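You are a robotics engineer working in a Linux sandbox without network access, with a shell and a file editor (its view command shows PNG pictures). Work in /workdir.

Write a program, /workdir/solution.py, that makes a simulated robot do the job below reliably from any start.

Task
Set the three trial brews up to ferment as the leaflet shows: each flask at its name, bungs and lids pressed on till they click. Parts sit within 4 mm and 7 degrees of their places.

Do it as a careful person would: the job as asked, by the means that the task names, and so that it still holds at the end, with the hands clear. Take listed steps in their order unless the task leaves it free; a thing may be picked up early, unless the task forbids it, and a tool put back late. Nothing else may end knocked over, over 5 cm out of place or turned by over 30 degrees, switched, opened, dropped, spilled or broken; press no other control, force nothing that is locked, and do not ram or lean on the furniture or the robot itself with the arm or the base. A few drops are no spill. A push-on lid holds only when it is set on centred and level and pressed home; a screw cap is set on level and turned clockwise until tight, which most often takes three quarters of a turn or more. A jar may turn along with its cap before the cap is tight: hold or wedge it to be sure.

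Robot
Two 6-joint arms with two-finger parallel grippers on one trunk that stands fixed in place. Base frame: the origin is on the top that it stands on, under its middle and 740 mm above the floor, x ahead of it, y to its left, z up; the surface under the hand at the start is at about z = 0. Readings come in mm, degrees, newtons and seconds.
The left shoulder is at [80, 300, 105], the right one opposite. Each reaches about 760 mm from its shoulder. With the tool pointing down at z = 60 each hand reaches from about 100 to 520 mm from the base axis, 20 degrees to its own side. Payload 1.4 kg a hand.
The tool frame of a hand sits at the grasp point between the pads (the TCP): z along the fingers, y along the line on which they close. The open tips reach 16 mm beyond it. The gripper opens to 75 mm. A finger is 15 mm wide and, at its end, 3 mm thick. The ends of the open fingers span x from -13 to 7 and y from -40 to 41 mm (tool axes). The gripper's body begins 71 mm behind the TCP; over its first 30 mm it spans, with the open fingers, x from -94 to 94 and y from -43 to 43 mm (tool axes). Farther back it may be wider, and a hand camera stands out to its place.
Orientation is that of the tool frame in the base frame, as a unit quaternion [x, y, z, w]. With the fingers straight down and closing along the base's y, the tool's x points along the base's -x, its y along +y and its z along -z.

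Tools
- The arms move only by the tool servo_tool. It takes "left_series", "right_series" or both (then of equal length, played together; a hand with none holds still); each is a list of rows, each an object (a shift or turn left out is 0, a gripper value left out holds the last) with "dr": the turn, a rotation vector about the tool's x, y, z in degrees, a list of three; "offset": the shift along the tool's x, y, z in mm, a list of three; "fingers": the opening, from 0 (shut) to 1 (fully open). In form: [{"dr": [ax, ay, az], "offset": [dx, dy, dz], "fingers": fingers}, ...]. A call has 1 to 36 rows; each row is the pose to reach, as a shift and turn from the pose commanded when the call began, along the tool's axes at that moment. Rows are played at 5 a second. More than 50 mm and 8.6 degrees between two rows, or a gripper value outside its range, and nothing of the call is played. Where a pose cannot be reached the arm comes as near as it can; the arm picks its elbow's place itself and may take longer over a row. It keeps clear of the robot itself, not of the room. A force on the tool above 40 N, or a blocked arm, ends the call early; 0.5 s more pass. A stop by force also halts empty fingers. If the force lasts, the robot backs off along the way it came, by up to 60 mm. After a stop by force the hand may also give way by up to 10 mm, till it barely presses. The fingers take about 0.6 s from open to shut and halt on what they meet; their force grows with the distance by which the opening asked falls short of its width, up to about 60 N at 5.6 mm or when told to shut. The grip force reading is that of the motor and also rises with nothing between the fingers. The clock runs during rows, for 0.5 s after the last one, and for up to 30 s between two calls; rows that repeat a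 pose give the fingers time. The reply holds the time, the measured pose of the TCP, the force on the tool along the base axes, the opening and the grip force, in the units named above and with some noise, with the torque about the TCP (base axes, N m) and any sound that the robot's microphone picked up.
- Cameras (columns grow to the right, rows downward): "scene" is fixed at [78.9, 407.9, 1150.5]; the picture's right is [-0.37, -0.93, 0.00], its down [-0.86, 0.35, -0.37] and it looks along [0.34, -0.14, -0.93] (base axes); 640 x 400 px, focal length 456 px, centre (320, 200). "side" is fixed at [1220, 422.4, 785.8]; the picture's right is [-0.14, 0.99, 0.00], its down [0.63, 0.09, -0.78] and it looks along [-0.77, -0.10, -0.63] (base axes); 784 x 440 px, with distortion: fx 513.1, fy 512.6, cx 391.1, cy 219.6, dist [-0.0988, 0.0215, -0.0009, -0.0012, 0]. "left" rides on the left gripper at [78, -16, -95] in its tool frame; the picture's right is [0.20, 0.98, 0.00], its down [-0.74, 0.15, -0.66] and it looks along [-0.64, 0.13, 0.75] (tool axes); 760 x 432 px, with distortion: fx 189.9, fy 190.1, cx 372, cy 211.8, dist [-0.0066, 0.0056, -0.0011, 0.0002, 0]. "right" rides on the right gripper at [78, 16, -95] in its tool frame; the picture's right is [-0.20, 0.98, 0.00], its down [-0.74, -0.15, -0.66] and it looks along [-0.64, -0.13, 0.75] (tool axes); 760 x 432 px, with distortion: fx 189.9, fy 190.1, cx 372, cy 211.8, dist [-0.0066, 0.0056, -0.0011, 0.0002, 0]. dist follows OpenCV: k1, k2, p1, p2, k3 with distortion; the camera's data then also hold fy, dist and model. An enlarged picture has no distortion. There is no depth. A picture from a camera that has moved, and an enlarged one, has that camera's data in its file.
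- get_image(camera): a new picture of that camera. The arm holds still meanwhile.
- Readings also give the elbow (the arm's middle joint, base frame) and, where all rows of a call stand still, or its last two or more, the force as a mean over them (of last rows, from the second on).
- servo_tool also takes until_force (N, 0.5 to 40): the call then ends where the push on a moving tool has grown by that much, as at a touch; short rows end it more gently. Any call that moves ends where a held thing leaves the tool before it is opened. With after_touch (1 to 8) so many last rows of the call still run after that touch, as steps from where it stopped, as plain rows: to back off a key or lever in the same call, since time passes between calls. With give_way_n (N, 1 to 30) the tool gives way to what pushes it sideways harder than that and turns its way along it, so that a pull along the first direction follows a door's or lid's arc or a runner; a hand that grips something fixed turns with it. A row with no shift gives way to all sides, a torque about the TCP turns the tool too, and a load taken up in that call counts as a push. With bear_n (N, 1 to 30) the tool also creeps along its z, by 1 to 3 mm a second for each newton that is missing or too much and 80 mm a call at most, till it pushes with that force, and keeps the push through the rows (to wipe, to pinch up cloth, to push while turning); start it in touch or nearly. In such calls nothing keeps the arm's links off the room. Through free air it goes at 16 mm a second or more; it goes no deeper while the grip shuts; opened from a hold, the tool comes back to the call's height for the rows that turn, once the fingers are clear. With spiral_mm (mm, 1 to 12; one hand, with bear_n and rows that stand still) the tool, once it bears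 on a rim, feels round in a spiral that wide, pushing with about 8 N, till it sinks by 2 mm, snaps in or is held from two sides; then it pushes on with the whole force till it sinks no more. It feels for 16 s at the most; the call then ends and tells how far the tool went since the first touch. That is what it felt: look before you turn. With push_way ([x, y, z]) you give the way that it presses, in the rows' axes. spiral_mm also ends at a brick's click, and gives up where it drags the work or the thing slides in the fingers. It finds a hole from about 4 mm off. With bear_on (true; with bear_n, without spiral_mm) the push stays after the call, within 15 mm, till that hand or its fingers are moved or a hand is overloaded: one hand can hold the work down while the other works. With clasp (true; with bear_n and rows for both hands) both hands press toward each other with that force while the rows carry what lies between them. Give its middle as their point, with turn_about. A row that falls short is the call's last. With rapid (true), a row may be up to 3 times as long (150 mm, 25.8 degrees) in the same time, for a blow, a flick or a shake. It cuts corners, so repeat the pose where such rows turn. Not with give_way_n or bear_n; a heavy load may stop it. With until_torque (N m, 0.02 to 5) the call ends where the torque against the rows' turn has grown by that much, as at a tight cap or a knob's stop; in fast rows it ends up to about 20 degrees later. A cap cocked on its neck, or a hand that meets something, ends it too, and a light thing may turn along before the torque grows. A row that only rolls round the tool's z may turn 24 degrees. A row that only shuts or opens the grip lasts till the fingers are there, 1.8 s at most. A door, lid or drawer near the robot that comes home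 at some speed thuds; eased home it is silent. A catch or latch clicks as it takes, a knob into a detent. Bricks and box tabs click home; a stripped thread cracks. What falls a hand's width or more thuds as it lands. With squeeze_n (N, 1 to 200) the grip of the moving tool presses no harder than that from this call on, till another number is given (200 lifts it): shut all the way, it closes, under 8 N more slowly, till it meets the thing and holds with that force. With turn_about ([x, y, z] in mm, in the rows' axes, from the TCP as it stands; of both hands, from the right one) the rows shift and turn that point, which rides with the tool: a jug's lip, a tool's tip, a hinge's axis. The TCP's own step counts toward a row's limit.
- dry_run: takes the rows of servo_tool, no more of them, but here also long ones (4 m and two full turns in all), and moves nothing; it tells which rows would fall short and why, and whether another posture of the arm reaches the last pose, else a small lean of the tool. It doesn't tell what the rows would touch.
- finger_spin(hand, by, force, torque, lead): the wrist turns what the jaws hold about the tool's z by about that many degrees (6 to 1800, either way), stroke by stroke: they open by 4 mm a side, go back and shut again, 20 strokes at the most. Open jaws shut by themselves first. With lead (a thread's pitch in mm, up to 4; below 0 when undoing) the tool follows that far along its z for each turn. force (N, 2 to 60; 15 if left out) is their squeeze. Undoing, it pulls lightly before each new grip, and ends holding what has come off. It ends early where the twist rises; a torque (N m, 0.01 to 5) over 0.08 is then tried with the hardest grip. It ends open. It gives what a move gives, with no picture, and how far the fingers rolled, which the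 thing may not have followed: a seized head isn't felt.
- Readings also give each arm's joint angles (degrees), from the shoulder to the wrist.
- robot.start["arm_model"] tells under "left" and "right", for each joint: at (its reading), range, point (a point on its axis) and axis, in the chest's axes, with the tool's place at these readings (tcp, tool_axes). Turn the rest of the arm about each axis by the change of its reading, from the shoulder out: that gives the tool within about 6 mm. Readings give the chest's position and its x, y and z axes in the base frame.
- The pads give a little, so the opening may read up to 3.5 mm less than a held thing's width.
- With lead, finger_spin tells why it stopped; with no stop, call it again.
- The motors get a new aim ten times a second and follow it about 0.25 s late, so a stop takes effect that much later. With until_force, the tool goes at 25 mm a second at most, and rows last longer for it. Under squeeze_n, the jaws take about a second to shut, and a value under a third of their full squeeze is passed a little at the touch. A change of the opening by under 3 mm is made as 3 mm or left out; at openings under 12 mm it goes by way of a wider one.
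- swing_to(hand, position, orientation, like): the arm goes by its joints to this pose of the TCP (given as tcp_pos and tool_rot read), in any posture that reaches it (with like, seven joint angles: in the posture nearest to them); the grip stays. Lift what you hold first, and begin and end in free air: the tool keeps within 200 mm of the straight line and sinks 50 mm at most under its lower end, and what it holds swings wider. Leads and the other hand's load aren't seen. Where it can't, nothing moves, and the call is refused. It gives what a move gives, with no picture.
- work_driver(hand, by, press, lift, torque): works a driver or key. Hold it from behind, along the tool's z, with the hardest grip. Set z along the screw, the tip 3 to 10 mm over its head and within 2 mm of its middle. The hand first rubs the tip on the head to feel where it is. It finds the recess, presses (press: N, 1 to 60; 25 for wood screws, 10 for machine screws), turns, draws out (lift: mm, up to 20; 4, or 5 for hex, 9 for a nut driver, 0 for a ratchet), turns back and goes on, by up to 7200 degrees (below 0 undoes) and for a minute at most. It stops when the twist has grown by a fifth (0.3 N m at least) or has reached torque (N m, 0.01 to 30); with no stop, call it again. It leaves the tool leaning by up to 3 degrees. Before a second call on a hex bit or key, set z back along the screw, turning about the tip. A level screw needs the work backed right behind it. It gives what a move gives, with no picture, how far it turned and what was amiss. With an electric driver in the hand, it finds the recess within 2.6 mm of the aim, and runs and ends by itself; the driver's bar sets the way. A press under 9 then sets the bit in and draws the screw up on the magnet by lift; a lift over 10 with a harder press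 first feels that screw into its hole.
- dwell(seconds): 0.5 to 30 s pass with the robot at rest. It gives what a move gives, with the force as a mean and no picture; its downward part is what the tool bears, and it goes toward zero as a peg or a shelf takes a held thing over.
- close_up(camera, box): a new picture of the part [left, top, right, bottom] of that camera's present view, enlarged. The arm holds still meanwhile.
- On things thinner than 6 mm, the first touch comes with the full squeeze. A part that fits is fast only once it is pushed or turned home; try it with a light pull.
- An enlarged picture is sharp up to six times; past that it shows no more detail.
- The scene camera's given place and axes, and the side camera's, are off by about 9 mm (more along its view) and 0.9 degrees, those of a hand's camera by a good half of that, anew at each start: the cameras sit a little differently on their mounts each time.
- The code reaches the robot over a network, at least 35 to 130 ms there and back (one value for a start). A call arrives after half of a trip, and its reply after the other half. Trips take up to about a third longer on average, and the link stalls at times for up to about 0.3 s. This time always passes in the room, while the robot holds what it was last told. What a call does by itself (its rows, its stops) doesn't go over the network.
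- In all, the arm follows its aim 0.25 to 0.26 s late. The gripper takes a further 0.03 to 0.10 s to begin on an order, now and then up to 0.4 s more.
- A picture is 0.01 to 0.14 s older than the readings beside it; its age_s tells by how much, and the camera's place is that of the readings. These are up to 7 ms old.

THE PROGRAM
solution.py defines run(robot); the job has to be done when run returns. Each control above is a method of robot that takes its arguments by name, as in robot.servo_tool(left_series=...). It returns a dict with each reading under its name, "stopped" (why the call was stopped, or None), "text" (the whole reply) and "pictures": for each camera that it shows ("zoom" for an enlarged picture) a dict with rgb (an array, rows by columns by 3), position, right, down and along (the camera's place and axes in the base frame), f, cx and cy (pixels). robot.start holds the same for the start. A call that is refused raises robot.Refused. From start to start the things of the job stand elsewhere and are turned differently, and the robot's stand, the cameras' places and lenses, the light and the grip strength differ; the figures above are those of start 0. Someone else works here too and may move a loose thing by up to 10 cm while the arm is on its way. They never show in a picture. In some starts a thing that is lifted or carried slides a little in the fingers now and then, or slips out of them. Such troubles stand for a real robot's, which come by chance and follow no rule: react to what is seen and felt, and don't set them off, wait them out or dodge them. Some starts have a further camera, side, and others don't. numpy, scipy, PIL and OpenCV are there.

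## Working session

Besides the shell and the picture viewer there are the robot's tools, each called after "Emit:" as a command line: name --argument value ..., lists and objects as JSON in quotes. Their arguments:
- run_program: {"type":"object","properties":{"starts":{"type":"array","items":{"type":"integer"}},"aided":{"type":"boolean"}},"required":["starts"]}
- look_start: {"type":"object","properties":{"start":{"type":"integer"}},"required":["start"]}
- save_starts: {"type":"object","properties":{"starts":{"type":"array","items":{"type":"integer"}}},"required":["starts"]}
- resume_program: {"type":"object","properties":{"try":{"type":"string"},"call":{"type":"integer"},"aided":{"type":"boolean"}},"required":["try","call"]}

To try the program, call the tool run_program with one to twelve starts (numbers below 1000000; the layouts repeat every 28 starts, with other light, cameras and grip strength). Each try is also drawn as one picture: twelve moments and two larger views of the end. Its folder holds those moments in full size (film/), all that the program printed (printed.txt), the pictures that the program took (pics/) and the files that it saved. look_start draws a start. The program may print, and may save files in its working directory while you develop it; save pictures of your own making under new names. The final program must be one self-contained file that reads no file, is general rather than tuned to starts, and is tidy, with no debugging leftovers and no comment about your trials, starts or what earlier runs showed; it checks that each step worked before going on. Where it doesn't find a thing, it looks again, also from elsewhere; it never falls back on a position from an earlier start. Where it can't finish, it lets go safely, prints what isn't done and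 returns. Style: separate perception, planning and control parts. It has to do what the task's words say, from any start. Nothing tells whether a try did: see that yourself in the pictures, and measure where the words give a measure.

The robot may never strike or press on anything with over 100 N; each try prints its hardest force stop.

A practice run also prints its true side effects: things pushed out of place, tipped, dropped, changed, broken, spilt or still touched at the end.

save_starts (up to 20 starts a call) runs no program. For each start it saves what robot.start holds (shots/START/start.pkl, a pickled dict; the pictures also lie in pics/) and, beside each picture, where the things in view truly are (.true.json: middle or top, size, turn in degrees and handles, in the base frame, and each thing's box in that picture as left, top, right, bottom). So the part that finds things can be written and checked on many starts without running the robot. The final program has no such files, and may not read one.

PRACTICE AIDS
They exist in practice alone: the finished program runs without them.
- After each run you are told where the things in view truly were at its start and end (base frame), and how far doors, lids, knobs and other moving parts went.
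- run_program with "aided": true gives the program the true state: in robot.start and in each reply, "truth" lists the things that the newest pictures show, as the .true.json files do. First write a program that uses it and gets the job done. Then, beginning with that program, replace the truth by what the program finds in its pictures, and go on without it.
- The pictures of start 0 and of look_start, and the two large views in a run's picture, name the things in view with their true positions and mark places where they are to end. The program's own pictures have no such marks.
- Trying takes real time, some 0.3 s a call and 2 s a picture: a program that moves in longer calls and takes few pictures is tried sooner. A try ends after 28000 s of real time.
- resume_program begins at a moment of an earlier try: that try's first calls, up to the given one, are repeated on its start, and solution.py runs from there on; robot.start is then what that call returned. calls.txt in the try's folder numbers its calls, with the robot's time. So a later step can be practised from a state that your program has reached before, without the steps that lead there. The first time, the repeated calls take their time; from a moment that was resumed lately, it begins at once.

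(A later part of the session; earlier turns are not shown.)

```bash
cd /workdir && cat src/j_handle.py src/k_task.py
```

```text
# ======================================================================================
# CONTROL: taking, placing and pressing, guided by the cameras
# ======================================================================================

class Lost(Failure):
    """A thing isn't where it was thought to be."""

    def __init__(self, thing):
        super().__init__(f"the {thing.kind} isn't where it was")
        self.thing = thing


class Handler:
    """Handles things with one arm."""

    # Pushes, as shares of the force that clicks, with twists in degrees: to get a thing in, and home.
    EASING = [(0.3, 0), (0.4, 4), (0.45, -4)]
    PRESSING = [(0.4, 0), (0.7, 0), (0.95, 0), (1, 5), (1.05, -5), (1.1, 6), (1.1, -6),
                (0.4, 0), (0.9, 0), (1.1, 6), (1.15, -6), (1.18, 7)]
    SETTLING = [(2, 0), (5, 2), (8, -2), (11, 0)]          # the same in N, for what only has to slide down
    AIMS = (0, 1.5, -1.5, 0, 3, -3)
    SEEN_NEARER = {"bung": 1.0}          # how much nearer than its opening the hand's camera sees a centred thing
    SLIPPED = spread(8, 12)

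    def __init__(self, arm, finder, planner):
        self.arm, self.finder, self.planner = arm, finder, planner
        self.eyes, self.world, self.hand = finder.eyes, arm.world, arm.hand
        self.camera = self.eyes.cameras[arm.side]
        self.refuge = None          # while the hand is among things: a pose in free air straight behind it
        self.origin = None          # the seat that the held thing came from
        self.clicks = 0             # how many had been heard when it was taken

    @property
    def load(self):
        return self.world.carried(self.hand)

    @property
    def clicked(self):
        """Whether there has been a click since the last thing was taken."""
        return self.arm.link.clicks > self.clicks

    # ---------------------------------------------------------------- looking

    def look_about(self, camera):
        """Calibrates by the things in view, and sees to it that none of them has been moved."""
        picture = self.eyes.take(camera)
        seen = self.eyes.look_round(camera, picture)
        for thing in self.finder.strayed(camera, picture):
            if thing not in seen and not self.eyes.look(camera, [thing]):
                was = thing.pose
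                if self.finder.find_again(thing, self.eyes.overhead) and np.abs(thing.pose - was)[:2, 3].max() > 8:
                    raise Failure(f"the {thing.kind} has been moved")

    def watch(self, *bodies):
        """Measures bodies with the hand's camera, or else with another."""
        for camera in (self.camera, *self.eyes.fixed):
            seen = self.eyes.look(camera, bodies)
            bodies = [body for body in bodies if body not in seen]
        for body in bodies:
            if not (body.held and self.eyes.look(self.camera, [body], self.SLIPPED)):
                raise Lost(body)

    # ---------------------------------------------------------------- through the air

    def withdraw(self):
        """Goes back to free air."""
        refuge, self.refuge = self.refuge, None
        if refuge is not None:
            self.arm.bias = np.zeros(6)
            try:
                self.arm.glide(refuge)
            except Failure:
                self.arm.back_off((refuge - self.hand.pose)[:3, 3], 0.15)
        self.arm.synchronise()

    def _router(self):
        load = None if self.load is None else apply(self.load.local, self.load.shape.skin)
        sway = 0 if self.load is not None and self.load.kind in VESSELS else 25 * DEG
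        return Router(Clearance(self.world, self.hand, self.hand.opening, load=load), self.eyes.rng, sway)

    def travel(self, goal, short=0, lift=0):
        """Goes through free air to a goal, or stops short of it by so many steps; first straight up by lift."""
        self.withdraw()
        router = self._router()
        corners = [router.stance(self.hand.pose)] * bool(lift) + [*router.way(shifted(self.hand.pose, lift * UP), goal)]
        stances = np.concatenate([router.line(a, b, 8)[1:] for a, b in itertools.pairwise(corners)])
        if len(stances) > 1.5 * short:
            self.arm.follow(router.poses(stances[:len(stances) - short]), 0.7 if router.sway else 0.45)

    def approach(self, goal):
        """Goes to where a function says, asking it again after a look from near by."""
        self.look_about(self.eyes.overhead)
        self.travel(goal(), short=10)
        self.look_about(self.camera)
        self.travel(goal())
        self.look_about(self.camera)

    def park(self, bearing, lift=0):
        """Draws the hand in, high up, as near to a bearing (counted outwards) as there is room."""
        self.withdraw()
        router = self._router()
        spots, lean = [(220, 310), (320, 330), (400, 330), (400, 260)], (42 * DEG, 0)
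        if self.load is not None:
            spots, lean = [(460, 230), (460, 290), (460, 350), *spots[::-1]], tool_angles(self.hand.pose)[1:]
        stances = np.array([(self.hand.kinematics.sign * (bearing + change * DEG), *spot, 0, *lean)
                            for change in sorted(range(-120, 121, 10), key=abs) for spot in spots])
        poses = router.poses(stances)
        gaps, room = router.clearance.judge(poses)
        free = poses[(gaps > 30) & (room > 4 * DEG)]
        if not len(free):
            raise Failure("there is no room to park the arm")
        if lift or np.linalg.norm((free[0] - self.hand.pose)[:3, 3]) > 25:
            self.travel(free[0], lift=lift)

    # ---------------------------------------------------------------- taking

    def take(self, thing, grip):
        hold = HOLDS[thing.kind]
        self.withdraw()
        self.arm.open(hold.opening)
        self.approach(lambda: shifted(grip.at(thing.pose), grip.away))
        self.watch(thing)
        self.refuge = self.hand.pose
        self.arm.glide(shifted(grip.at(thing.pose), 0.35 * grip.away))
        for allowed in (2, 2, 2.5, 3, 4):
            goal = grip.at(thing.pose)
            self.arm.come_in(goal, shifted(goal, 0.25 * grip.away))
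            self.watch(thing)
            if np.linalg.norm((grip.at(thing.pose) - self.hand.pose)[:3, 3]) < allowed:
                self._grasp(thing, hold)
                return self._draw_in() if thing.kind in BREWS and not self.origin.base else self._lift(grip)
        raise Failure(f"the hand doesn't get to the {thing.kind}")

    def _grasp(self, thing, hold):
        self.origin, self.clicks = present_seat(thing), self.arm.link.clicks
        self.arm.shut(hold.squeeze)
        self.world.attach(thing, self.hand)
        self.world.loosen(thing, spread((1.5, 1.5, 0.7), (1, 1, 3)))
        if not self.has_hold() or not self.eyes.look(self.camera, [thing]):
            self.world.attach(thing, self.origin.base)
            self.arm.open(hold.opening)
            raise Lost(thing)
        self.arm.push = hold.weight * UP

    def _draw_in(self):
        """Lifts a heavy thing and brings it nearer at one go, since the arm can't rest with it far out."""
        x, y, _ = self.hand.pose[:3, 3] - self.hand.kinematics.base
        self.refuge = None
        self.park(self.hand.kinematics.sign * np.arctan2(y, x), lift=self.origin.hover + 6)
        self.watch(self.load)

    def _lift(self, grip):
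        """Draws the held thing out of its seat in steps, keeping it centred, till it is seen to be clear."""
        thing, seat, self.arm.bias = self.load, self.origin, np.zeros(6)
        self.refuge = shifted(self.hand.pose, (seat.hover + 15) * UP)
        for height in [*np.arange(16, seat.mouth, 16), seat.hover, seat.hover + 10, seat.hover + 25]:
            self.arm.glide(grip.over(seat, height))
            self.eyes.look(self.camera, seat.bases)
            self.watch(thing)
            if seat.height(thing) > seat.hover - 8:
                self.refuge = None
                return
        raise Failure(f"the {thing.kind} doesn't come out")

    def has_hold(self):
        width = HOLDS[self.load.kind].width
        return 0.7 * width - 3 < self.hand.opening < width + 4

    # ---------------------------------------------------------------- placing

    def put(self, seat):
        """Sets the held thing on a seat and lets go."""
        thing = self.load
        grips = self.planner.leaving(self.hand, thing, seat)
        if grips.score.max() < 0:
            raise Failure(f"the {thing.kind} can't be set down as it is held")
        grip = grips.best(thing)
        self.approach(lambda: grip.over(seat, seat.hover + 4))
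        try:
            aimed = self._enter(seat, grip)
            way = self._fasten(aimed, grips.sweep(thing)) if seat.press else 0
            if thing.kind == "bung" and self.clicked:
                self._wring(seat, grips, way)
        except Failure:
            if not self.clicked:
                raise
        self._let_go(seat, grips.nearest(thing, self.hand.pose))

    def confirm(self, thing, seat):
        """Draws the hand back, and makes sure that a thing sits on its seat, unless it has dropped out of sight."""
        self.withdraw()
        if not seat.drop:
            self.watch(*seat.bases, thing)
            if not seat.holds(thing) or (seat.press and not self.clicked):
                raise Failure(f"the {thing.kind} doesn't sit as it should")
            self.world.settle(thing, seat)

    def _enter(self, seat, grip):
        """Gets the thing into its opening, trying nearer and farther, which a camera tells worst. Gives the aim."""
        thing, ahead = self.load, turn(2, grip.heading)[:, 0]
        for camera in self.eyes.fixed:
            self.eyes.look(camera, [*seat.bases, thing])
        for shift in self.AIMS:
            aimed = seat.aimed((shift - self.SEEN_NEARER.get(thing.kind, 0)) * ahead)
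            self.watch(*seat.bases, thing)
            self._align(aimed, grip)
            self.refuge = grip.over(seat, seat.hover + 4)
            if self._lower(aimed, grip):
                return aimed
            self._relieve()
            self.withdraw()
        raise Failure(f"the {thing.kind} catches on the way in")

    def _align(self, seat, grip):
        """Brings the thing's tips to rest just above their openings."""
        thing, margin = self.load, 14.0
        for allowed in (0.7, 0.7, 0.8, 0.9, 1.1, 1.3, 1.6, 2.0):
            height = seat.mouth + margin
            self.arm.come_in(grip.over(seat, height), grip.over(seat, height + 10))
            self.watch(*seat.bases, thing)
            margin = min(6 + abs(seat.height(thing) - height), 14)
            misses = (seat.offsets(thing) - seat.course(height))[:, :2]
            if margin < 8.5 and np.linalg.norm(misses, axis=1).max() < allowed + seat.leeway:
                return
        raise Failure(f"the {thing.kind} doesn't come to rest over its place")

    def _lower(self, seat, grip):
        """Tells whether the thing went in."""
        thing = self.load
        top = seat.height(thing)
        for height in np.linspace(top, seat.rest, int((top - seat.rest) / 12) + 2)[1:]:
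            self.arm.glide(grip.over(seat, height), 0.08)
            self.eyes.look(self.camera, [*seat.bases, thing])
            if seat.height(thing) > max(height + 5, seat.inside):
                return False
        if seat.press:
            return any(self._push(seat, grip, share * seat.press, twist) or seat.height(thing) < 0.6 * seat.mouth
                       for share, twist in self.EASING)
        for force, twist in self.SETTLING * (not seat.rest):
            self._push(seat, grip, force, twist)
            if seat.height(thing) < (1.5 if seat.base else 4):
                break
        return seat.height(thing) < seat.rest + 5

    def _push(self, seat, grip, force, twist):
        """Presses on the thing, keeping it centred and level. Tells whether it has clicked."""
        thing, self.arm.bias = self.load, np.zeros(6)
        with contextlib.suppress(Stopped):
            self.arm.bear(-force * UP, grip.over(seat, max(seat.height(thing), 0), twist * DEG))
        self.eyes.look(self.camera, [*seat.bases, thing])
        return self.clicked

    def _fasten(self, seat, grips):
        """Presses till it clicks. A thing may not take hold as it is turned, so each of the grips is tried.

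        Gives the way that it was turned last: 1, -1, or 0 if not at all.
        """
        thing, tried, way = self.load, [], 0
        for grip in grips:
            if tried and not self.clicked:
                way = int(np.sign(wrap(grip.heading - tried[-1])))
                self._swivel(seat, grip, 2.5)
            for share, twist in self.PRESSING * (grip.heading not in tried):
                if self.clicked or self._push(seat, grip, share * seat.press, twist):
                    return way
                if seat.height(thing) < 1.5 and share >= seat.sure:
                    break
            tried.append(grip.heading)
        return way

    def _swivel(self, seat, grip, lift):
        """Turns to another grip without pressing."""
        self._relieve()
        self.arm.glide(grip.over(seat, seat.height(self.load) + lift), 0.25)
        self.refuge = grip.over(seat, seat.hover + 4)
        self.eyes.look(self.camera, [*seat.bases, self.load])

    def _wring(self, seat, grips, way):
        """A bung may click with one side only. Turned on under a load that keeps its flask still, it comes home."""
        pair = grips.span(self.load, self.hand.pose)
        for count, sense in enumerate((way or 1) * np.array([1, -1, -1, 1])):
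            if (count or not way) and np.linalg.norm(seat.offsets(self.load)[0, :2]) < 1.1:
                return
            start, end = pair[::sense]
            self._swivel(seat, start, 0)
            for twist in np.linspace(0, np.degrees(wrap(end.heading - start.heading)), 4):
                self._push(seat, start, 0.9 * seat.press, twist)

    def _relieve(self):
        if self.arm.push[2] < 0:
            self.arm.bear(0 * UP, rows=4)

    def _let_go(self, seat, grip):
        thing = self.load
        with contextlib.suppress(Stopped):
            self.arm.bear(0 * UP, rows=5)
        self.arm.open(HOLDS[thing.kind].opening)
        self.world.attach(thing, seat.base)
        place = seat.local if seat.drop else shifted(thing.local, -seat.height(thing) * UP)
        self.world.reset(thing, place, seat.base, spread(2, 2))
        self.refuge = shifted(self.hand.pose, grip.away)

    def put_aside(self):
        """Sets a held thing back where it came from, or else on the bench."""
        thing = self.load
        if thing is None:
            return None
        for seat in [self.origin] + self.planner.bench_seats(thing, [self.hand])[:20]:
            if self.planner.leaving(self.hand, thing, seat).score.max() >= 0:
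                self.put(seat)
                return self.confirm(thing, seat)
        raise Failure(f"there is no place to set the {thing.kind} down")

    def set_down(self):
        """As a last resort, lowers a held thing onto whatever is below it, and lets go."""
        thing = self.load
        if thing is None:
            return
        clearance = self._router().clearance
        depths = np.arange(0, self.hand.pose[2, 3], 2)
        gaps, _ = clearance.judge(shifted(self.hand.pose, -depths[:, None] * UP))
        with contextlib.suppress(Failure):
            self.arm.glide(shifted(self.hand.pose, -depths[np.argmax(gaps <= 0)] * UP))
            self.arm.bear(0 * UP)
        self.arm.open(HOLDS[thing.kind].opening)
        self.world.attach(thing, None)
        self.refuge = self.hand.pose @ frame(-50 * UP)

    def notice_drop(self):
        """If the fingers have lost what they held, it is taken to be on the bench below; gives it."""
        thing = self.load
        if thing is None or self.has_hold():
            return None
        self.world.reset(thing, upright(thing.pose[:3, 3] * (1, 1, 0)), None, Finder.ON_BENCH)
        self.arm.push = np.zeros(3)
        return thing


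# ======================================================================================
# TASK
# ======================================================================================

AIRLOCKED = ("plum", "cider")
# The leaflet's steps in their order. Each is a list of (kind of thing, brew that it is for), in any order.
LEAFLET = [[(name, name) for name in VESSELS[::-1]],
           [("bung", name) for name in BREWS[::-1]],
           *([(kind, name) for name in AIRLOCKED] for kind in ("cup", "float", "lid")),
           [("tube", "ginger")]]
LOOKOUT = np.array([0, -20, -10, -12, 0, 0]) * DEG
# Bearings of the left and the right arm, counted outwards, for looking past them and with them.
BEARINGS = np.array([(70, -30), (-30, 30), (25, 0), (110, 70)]) * DEG
PARKED = 70 * DEG


class Job:
    TRIES = 6

    def __init__(self, robot):
        self.link, self.world = Link(robot), World()
        arms = [Arm(self.link, self.world, side) for side in self.world.hands]
        self.eyes = Eyes(self.link, self.world)
        self.finder, self.planner = Finder(self.eyes), Planner(self.world)
        self.handlers = {arm.hand: Handler(arm, self.finder, self.planner) for arm in arms}
        self.placed = {}

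    # ---------------------------------------------------------------- finding

    def wake(self):
        """Raises the arms over everything that may stand on the bench, and sets the cameras up."""
        for camera in self.eyes.fixed:
            self.eyes.balance_colours(camera, self.eyes.take(camera))
        for hand, handler in self.handlers.items():
            handler.arm.synchronise()
            handler.arm.open(OPEN)
            handler.arm.back_off(max(225 - hand.home[2], 10) * UP, 0.4)
            handler.arm.follow_postures(np.linspace(hand.posture, LOOKOUT + hand.posture * np.eye(6)[0], 20), 0.6)
            self.eyes.balance_colours(handler.camera, self.eyes.take(handler.camera))
            self.eyes.find_fingers(handler.camera)

    def lookouts(self):
        """Yields with the arms turned one way after another."""
        for bearings in BEARINGS:
            for handler, bearing in zip(self.handlers.values(), bearings):
                with contextlib.suppress(Failure):
                    handler.park(bearing)
            yield

    def survey(self):
        """Finds all things: from overhead where they show plainly, and else with any camera and in any part."""
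        def search(cameras, least_view):
            for camera in cameras:
                if self.finder.missing():
                    self.finder.search(camera, least_view)
            self.world.fence = Fence(self.world)

        search([self.eyes.overhead], 0.8)
        for count, _ in enumerate(self.lookouts(), 1):
            search([self.eyes.overhead], 0.8 - 0.1 * count)
            for handler in self.handlers.values():
                self.eyes.look_round(handler.camera, self.eyes.take(handler.camera))
            if count >= 3 and not self.finder.missing():
                return
        self.finder.doubt_holder()
        for _ in self.lookouts():
            search(self.eyes.cameras.values(), 0.3)
            if not self.finder.missing():
                return
        raise Failure("not found: " + ", ".join(self.finder.missing()))

    def find(self, thing):
        """Finds a thing that has left its place, along with what it stands on or by itself."""
        for _ in itertools.chain([None], self.lookouts()):
            for camera in self.eyes.cameras.values():
                if thing.parent and self.finder.find_again(thing.root, camera) and self.eyes.look(camera, [thing]):
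                    return
                if self.finder.find_again(thing, camera):
                    return
        raise Failure(f"the {thing.kind} can't be found")

    # ---------------------------------------------------------------- placing

    def seat(self, kind, name):
        if kind in VESSELS:
            return well_seat(self.world.one("stand"), name)
        if kind == "bung":
            return bung_seat(self.placed[name, name])
        if kind == "cup":
            return cup_seat(self.placed["bung", name])
        if kind == "tube":
            return TubeSeat(self.placed["bung", name], self.placed["water", "water"])
        return (float_seat if kind == "float" else lid_seat)(self.placed["cup", name])

    def spare(self, kind, name):
        """The things that can fill a target: the one that is in it but not fast, or else those in no target."""
        spare = [thing for thing in self.world.all(kind) if thing not in self.placed.values()]
        return ([thing for thing in spare if thing.parent is self.seat(kind, name).base]
                or [thing for thing in spare if thing.root.kind != "stand"])

    def choose(self, targets):
        """A target and a transfer to it; else a transfer that brings a thing nearer, and no target."""
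        for target in targets:
            transfer = self.planner.direct(self.spare(*target), self.seat(*target))
            if transfer:
                return target, transfer
        for target in targets:
            for thing in self.spare(*target):
                transfer = self.planner.ferry(thing, self.seat(*target))
                if transfer:
                    return None, transfer
        raise Failure(f"no arm can bring the {targets[0][0]} to its place")

    def place(self, targets):
        """Fills one of the targets, or gets nearer to that."""
        target, transfer = self.choose(targets)
        handler = self.handlers[transfer.hand]
        for other in self.handlers.values():
            if other is not handler:
                other.park(PARKED)
        self.insist(handler, lambda: handler.load or handler.take(transfer.thing, transfer.grip))
        self.insist(handler, lambda: handler.put(transfer.seat))
        if target and handler.clicked:
            self.placed[target] = transfer.thing
        handler.confirm(transfer.thing, transfer.seat)
        if target:
            self.check_float(handler, transfer.thing)
            self.placed[target] = transfer.thing

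    def insist(self, handler, action):
        """Does something, and again after a failure as long as the hand keeps its hold."""
        for _ in range(2):
            try:
                return action()
            except Failure as failure:
                if handler.load is None or not handler.has_hold():
                    raise
                self.recover(failure)
        return action()

    def check_float(self, handler, thing):
        """A float is hidden in its cup, but for a look from above."""
        if thing.kind == "float":
            for bearing in BEARINGS[:, 0]:
                with contextlib.suppress(Failure):
                    handler.park(bearing)
                seen = self.eyes.sees_float(self.eyes.overhead, thing.parent)
                if seen:
                    return
                if seen is not None and self.finder.find_again(thing, self.eyes.overhead):
                    raise Failure("the float has fallen beside its cup")

    def recover(self, failure):
        lost = [failure.thing] if isinstance(failure, Lost) else []
        for handler in self.handlers.values():
            lost.append(handler.notice_drop())
            handler.withdraw()
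        for thing in dict.fromkeys(lost):
            if thing is not None and not thing.held:
                self.find(thing)

    def step(self, targets):
        """Does one step of the leaflet."""
        trouble = None
        for _ in range(self.TRIES + len(targets)):
            try:
                if trouble:
                    self.recover(trouble)
                for handler in self.handlers.values():
                    handler.put_aside()
                self.place([target for target in targets if target not in self.placed])
                trouble, self.world.berth = None, 0.0
            except Failure as failure:
                trouble = failure
            if all(target in self.placed for target in targets):
                return
        raise trouble or Failure("too many tries")

    def work(self):
        if not self.world.things:
            self.wake()
            self.survey()
        for targets in LEAFLET:
            if any(target not in self.placed for target in targets):
                self.step(targets)

    def leave(self):
        """Lets go of what is held, and takes the hands clear."""
        for handler in self.handlers.values():
            for action in (handler.notice_drop, handler.put_aside, handler.put_aside, handler.set_down,
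                           lambda: handler.park(PARKED)):
                with contextlib.suppress(Failure):
                    action()

    def undone(self):
        return [f"{kind} ({name})" for targets in LEAFLET for kind, name in targets if (kind, name) not in self.placed]


def run(robot):
    job = Job(robot)
    try:
        job.work()
    except Failure as failure:
        print(f"Stopped, because {failure}. Not in place: {', '.join(job.undone())}.")
    finally:
        job.leave()
```

```bash
cd /workdir && cat src/h_grips.py
```

```text
# ======================================================================================
# PLANNING: where things go, and how they are gripped on the way there
# ======================================================================================

HEADINGS = np.arange(48) * 7.5 * DEG


class Hold:
    """How a round thing is held. Its tools are poses in the thing's axes; those of a row differ only
    by a turn about the thing's axis, so the thing can be taken with one and left with another."""

    def __init__(self, point, depth, pitches, width, squeeze, setbacks=(), weight=0.0):
        """point: the place on the thing that is gripped; depth: how far it lies beyond the TCP; pitches: the
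        least and the most lean of the tool in degrees; setbacks: how far a level tool may stay back
        where room or reach are short; squeeze and weight: in N."""
        self.point, self.depth, self.pitches = np.array(point), depth, range(pitches[0], pitches[1] + 1, 5)
        self.width, self.opening, self.squeeze = width, min(width + 26, OPEN), squeeze
        self.setbacks, self.weight = (0, *setbacks), weight

    def tools(self):
        rotations = tool_rotation(HEADINGS, np.array(self.pitches)[:, None] * DEG)
        return np.concatenate([frame(self.point - rotations[..., 2] * (self.depth + setback * (1 - UP)), rotations)
                               for setback in self.setbacks])

    def shallowness(self, tools):
        return np.maximum(np.linalg.norm(tools[..., :3, 3] - self.point, axis=-1) - self.depth, 0)

    def tools_like(self, tool):
        return upright((0, 0, 0), HEADINGS)[None] @ tool


class TubeHold(Hold):
    """The tube is held across its level part, where it can't swing round."""

    def tools(self):
        angles = itertools.product((0, 180), self.pitches, range(-75, 76, 5))
        rotations = tool_rotation(*(np.array(list(angles)).T * DEG))
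        return frame(self.point - self.depth * rotations[..., 2], rotations)[:, None]

    def tools_like(self, tool):
        return tool[None, None]


HOLDS = {
    **{name: Hold(143 * UP, 0, (15, 100), 36, 50, setbacks=(5, 10), weight=5.6) for name in BREWS},
    "water": Hold(108 * UP, 0, (15, 100), 52, 40, setbacks=(6,), weight=2.0),
    "bung": Hold(30.5 * UP, 6, (-40, 75), 38, 45),
    "cup": Hold(62 * UP, 0, (15, 100), 34, 20),
    "float": Hold(28 * UP, 6, (-40, 75), 21, 20, setbacks=(4, 8)),
    "lid": Hold(14.5 * UP, 6, (-40, 75), 42.6, 35),
    "tube": TubeHold((TUBE_SPAN / 2, 0, 161), 4, (-15, 60), 9.6, 35),
}


class Seat:
    """A place for a thing, in the axes of its base (None is the bench). Heights count from that place."""

    def __init__(self, base, position, yaw=0.0, mouth=0.0, rest=0.0, press=0.0, sure=0.0, play=3.0, leeway=0.0, shove=0.0):
        """mouth: the height at which the thing begins to go in; rest: the height down to which it is carried;
        press: about the force in N at which it clicks; sure: the share of that from which a thing that looks
        to be down truly is; play: how far it can sit off centre; leeway: how much worse than well it may be
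        aimed; shove: how far along x it is pushed once it is in."""
        self.base, self.local = base, upright(position, yaw)
        self.bases = [base] if base else []
        self.tips = np.zeros((1, 3))          # the points of the thing that have to meet an opening
        self.mouth, self.rest, self.press, self.sure = mouth, rest, press, sure
        self.play, self.leeway, self.shove = play, leeway, shove
        self.inside = mouth - 3.0
        self.drop = 0.0 if press else rest
        self.hover = mouth + (18.0 if base else 30.0)

    @property
    def pose(self):
        return self.local if self.base is None else self.base.pose @ self.local

    def aimed(self, shift):
        """The same seat, moved by a shift in the base's axes."""
        seat = copy.copy(self)
        seat.local = shifted(self.local, shift if self.base is None else shift @ self.base.pose[:3, :3])
        return seat

    def course(self, height):
        """Where the thing is carried at a height."""
        return np.array([np.interp(height, (3, 11), (self.shove, 0)), 0, height])

    def offsets(self, thing):
        """Where the thing's tips are, counted from where they are to be."""
        return apply(inverse(self.pose) @ thing.pose, self.tips) - self.tips

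    def height(self, thing):
        return self.offsets(thing)[0, 2]

    def holds(self, thing):
        """Whether the thing sits here, as nearly as a camera can tell."""
        x, y, z = self.offsets(thing)[0]
        return np.hypot(x, y) < self.play + 3.5 and abs(z) < 3 and tilt_of(thing.pose) < 6 * DEG


class TubeSeat(Seat):
    """The tube's long leg goes into the jar's lid, and then its short leg into a bung."""

    COLLAR = np.array([TUBE_SPAN, 0, 116])

    def __init__(self, bung, jar):
        super().__init__(bung, (0, 0, bung.shape.height), mouth=64, play=0.5, leeway=0.9)
        self.jar, self.bases, self.inside = jar, [bung, jar], 17.0
        self.tips = np.array([(TUBE_SPAN, 0, 96), (0, 0, 0)])

    @property
    def pose(self):
        mouth = super().pose[:3, 3]
        x, y, _ = mouth - apply(self.jar.pose, self.jar.shape.height * UP)
        return upright(mouth, np.arctan2(y, x)) @ frame(-self.COLLAR)

    def course(self, height):
        hole = apply(inverse(self.pose) @ self.jar.pose, self.jar.shape.height * UP)
        return np.array([np.interp(height, (28, 50), (0, 0.7 * hole[0])), 0, height])


def well_seat(stand, name):
    """The tube hangs straightest with its two vessels as far apart as their wells allow."""
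    return Seat(stand, WELLS[name], mouth=STAND_TOP - WELLS[name][2], play=2.0, leeway=0.4,
                shove={"water": 3.0, "ginger": -2.0}.get(name, 0))


def bung_seat(flask):
    return Seat(flask, (0, 0, 139), mouth=16, rest=12, press=28, play=0.5, leeway=0.1)


def cup_seat(bung):
    return Seat(bung, (0, 0, 6), mouth=22, play=0.4, leeway=0.5)


def float_seat(cup):
    return Seat(cup, FLOAT_SEAT, mouth=49, rest=37, leeway=0.6)


def lid_seat(cup):
    return Seat(cup, (0, 0, 76), mouth=8, rest=1, press=21, sure=1.1, play=0.5, leeway=0.2)


def bench_seat(position):
    return Seat(None, position, play=10, leeway=3)


def holder_seat(holder):
    """From up here a thing can be taken with the hand leaning farther, which makes the arm reach farther."""
    return Seat(holder, (-40, 0, 32), play=10, leeway=2)


def present_seat(thing):
    """Where a thing stands now: on the bench, or as deep in something as its kind goes."""
    if thing.parent is None:
        return bench_seat(thing.local[:3, 3])
    return Seat(thing.parent, thing.local[:3, 3], yaw_of(thing.local), mouth=65 if thing.kind == "tube" else 22,
                leeway=0.4)


class Grip:
    """A pose of the tool in a thing's axes, its heading in the base's, and the shift from there to free air."""

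    def __init__(self, thing, tool, heading, away):
        self.thing, self.tool, self.heading, self.away = thing, tool, heading, away

    def at(self, place, twist=0.0):
        """The tool's pose with the thing at some place. How a round thing is turned doesn't count."""
        tool = inverse(self.thing.local) if self.thing.held else self.tool
        turned = 0 if self.thing.kind == "tube" else self.heading + twist - tool_angles(place @ tool)[0]
        return place @ upright((0, 0, 0), turned) @ tool

    def over(self, seat, height, twist=0.0):
        return self.at(seat.pose @ frame(seat.course(height)), twist)


class GripTable:
    """Grips of one hand on a thing at some pose, scored from 0 to 1; below 0 where they can't be had."""

    LEAST_GAP, LEAST_ROOM = 5.0, 2.5 * DEG

    def __init__(self, world, hand, thing, tools, pose, rise, close=(), push=0.0):
        """rise: how far the thing must go straight up from there; close: what the fingertips may come up
        to; push: the force with which the thing is pressed down."""
        hold, poses = HOLDS[thing.kind], pose @ tools
        heading, pitch, bank = tool_angles(poses)
        self.tools, self.heading, self.pitch = tools, heading, pitch
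        x, y, _ = pose[:3, 3] - hand.kinematics.base
        standing = Clearance(world, hand, hold.opening, {thing: pose}, (thing, *close), alone=True)
        lifted = Clearance(world, hand, hold.width, {thing: None}, close, alone=True)
        facing = np.abs(wrap(heading - np.arctan2(y, x))) < 135 * DEG
        merit = self._merit(lifted, shifted(poses, (rise + 6) * UP), facing)
        merit = np.minimum(merit, self._merit(standing, poses, merit >= 0, push))
        plane = turn(2, heading) @ turn(0, bank)
        aways = np.array([-46 * poses[..., :3, 2], plane @ (-5, 0, 45), plane @ (-55, 0, 8)])
        merits = np.array([self._merit(standing, shifted(poses, away), merit >= 0) - 0.02 * k
                           for k, away in enumerate(aways[:1] if thing.kind == "tube" else aways)])
        self.away = np.take_along_axis(aways, merits.argmax(0)[None, ..., None], 0)[0]
        merit = np.minimum(merit, merits.max(0))
        swing, roll = np.abs(np.nan_to_num(hand.posture_for(poses)[..., 4:])).transpose(2, 0, 1)
        lean = np.copysign(np.arccos(np.clip(-poses[..., 2, 2], -1, 1)), pitch)
        strain = 0.17 * swing + 0.11 * roll + 0.35 * np.abs(lean - 35 * DEG) + 0.07 * hold.shallowness(tools)
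        self.score = np.where(merit >= 0, (0.2 + 0.8 * merit) * np.exp(-strain), -1)

    def _merit(self, clearance, poses, wanted, push=0.0):
        merit = np.full(wanted.shape, -1.0)
        gaps, room = clearance.judge(poses[wanted], push)
        merit[wanted] = np.minimum(np.minimum((gaps - self.LEAST_GAP) / 15, (room - self.LEAST_ROOM) / (7 * DEG)), 1)
        return merit

    def best(self, thing, row=0, steps=0):
        """The best grip of a row, or the one that is so many steps round from it."""
        index = row, (self.score[row].argmax() + steps) % self.score.shape[1]
        return Grip(thing, self.tools[index], self.heading[index], self.away[index])

    def _steps_to(self, tool):
        return np.abs(wrap(self.heading[0] - tool_angles(tool)[0])).argmin() - self.score[0].argmax()

    def nearest(self, thing, tool):
        """The grip of the first row that is most like a pose of the tool."""
        return self.best(thing, steps=self._steps_to(tool))

    def span(self, thing, tool):
        """Two grips three steps apart, with free ones between them, round a pose of the tool."""
        steps = self._steps_to(tool)
        scores = np.roll(self.score[0], 3 - steps - self.score[0].argmax())
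        first = steps - 3 + np.argmax([scores[k:k + 4].min() for k in range(4)])
        return [self.best(thing, steps=first), self.best(thing, steps=first + 3)]

    def sweep(self, thing):
        """Grips that turn a held thing from the best one through a quarter turn, as far as there is room."""
        free = np.roll(self.score[0], -self.score[0].argmax()) >= 0
        left, right = (np.argmin(np.r_[side[:9], False]) // 3 for side in (free[1:], free[:0:-1]))
        left = min(left, max(1, 3 - right))
        steps = [*range(left + 1), *range(left - 1, -min(right, 3 - left) - 1, -1)]
        return [self.best(thing, steps=3 * step) for step in steps]


class Transfer:
    """The best grip for one hand to take a thing, such that it can also set it on a seat."""

    def __init__(self, hand, thing, seat, taking, leaving):
        self.hand, self.thing, self.seat = hand, thing, seat
        worse, better = np.sort([taking.score.max(1), leaving.score.max(1)], axis=0)
        scores = worse + 0.2 * worse.clip(0) * better
        self.score, self.grip = scores.max(), taking.best(thing, scores.argmax())


class Planner:
    """Chooses hands and grips, and resting places for a change of grip."""

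    GOOD = 0.35
    REACH = 380.0          # from an arm's foot to where it works best

    def __init__(self, world):
        self.world = world

    def taking(self, hand, thing, seat=None):
        pose, seat = (thing.pose, present_seat(thing)) if seat is None else (seat.pose, seat)
        return GripTable(self.world, hand, thing, HOLDS[thing.kind].tools(), pose, seat.hover, seat.bases)

    def leaving(self, hand, thing, seat):
        hold = HOLDS[thing.kind]
        tools = hold.tools_like(inverse(thing.local)) if thing.parent is hand else hold.tools()
        table = GripTable(self.world, hand, thing, tools, shifted(seat.pose, seat.drop * UP), seat.hover - seat.drop,
                          seat.bases[:1], seat.press)
        if seat.mouth and thing.kind != "tube" and not thing.held:
            table.score[table.pitch < 12 * DEG] = -1          # the thing would hide its opening from the camera
        return table

    def direct(self, things, seat):
        """The best transfer of any of these like things to a seat; None if there is none."""
        transfers = []
        for hand in self.world.hands.values():
            leaving = self.leaving(hand, things[0], seat)
            if leaving.score.max() >= 0:
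                transfers += [Transfer(hand, thing, seat, self.taking(hand, thing), leaving) for thing in things]
            if any(transfer.score > self.GOOD for transfer in transfers):
                break
        return max((t for t in transfers if t.score >= 0), key=lambda transfer: transfer.score, default=None)

    def bench_seats(self, thing, hands):
        """Free places on the bench for a thing, those first that suit these hands best."""
        if thing.kind in ("cup", "tube"):
            return []
        spots = np.array(list(itertools.product(range(100, 750, 45), range(-450, 750, 45), [2.0])))
        hulls = MAST + [hull for hand in self.world.hands.values() for hull in keep_out(hand.kinematics)]
        hulls += [hull for other in self.world.things if not other.held for hull in other.hulls()]
        gaps = np.min([hull.distance(spots) for hull in hulls], axis=0) - np.abs(thing.shape.corners[:, :2]).max()
        strain = np.max([np.abs(np.linalg.norm(spots - hand.kinematics.base, axis=1) - self.REACH)
                         for hand in hands], axis=0) + 2 * np.maximum(70 - gaps, 0)
        free = self.world.fence.on_bench(spots) & (gaps > 25)
        return [bench_seat((*spots[k, :2], 0)) for k in np.argsort(strain) if free[k]]

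    def ferry(self, thing, seat):
        """The best transfer to a resting place from which the thing can go on to its seat."""
        hands, best, best_score = self.world.hands.values(), None, 0.0
        takings = {hand: self.taking(hand, thing) for hand in hands}
        leavings = {hand: self.leaving(hand, thing, seat) for hand in hands}
        for giver, taker in itertools.product(hands, hands):
            if takings[giver].score.max() < 0 or leavings[taker].score.max() < 0:
                continue
            raised = [holder_seat(self.world.one("holder"))] * (thing.kind in ("float", "lid") and not thing.parent)
            for via in self.bench_seats(thing, (giver, taker))[:12] + raised:
                first = Transfer(giver, thing, via, takings[giver], self.leaving(giver, thing, via))
                if first.score > best_score:
                    second = Transfer(taker, thing, seat, self.taking(taker, thing, via), leavings[taker])
                    if min(first.score, second.score) > best_score:
                        best, best_score = first, min(first.score, second.score)
                if best_score > self.GOOD:
                    return best
        return best
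```

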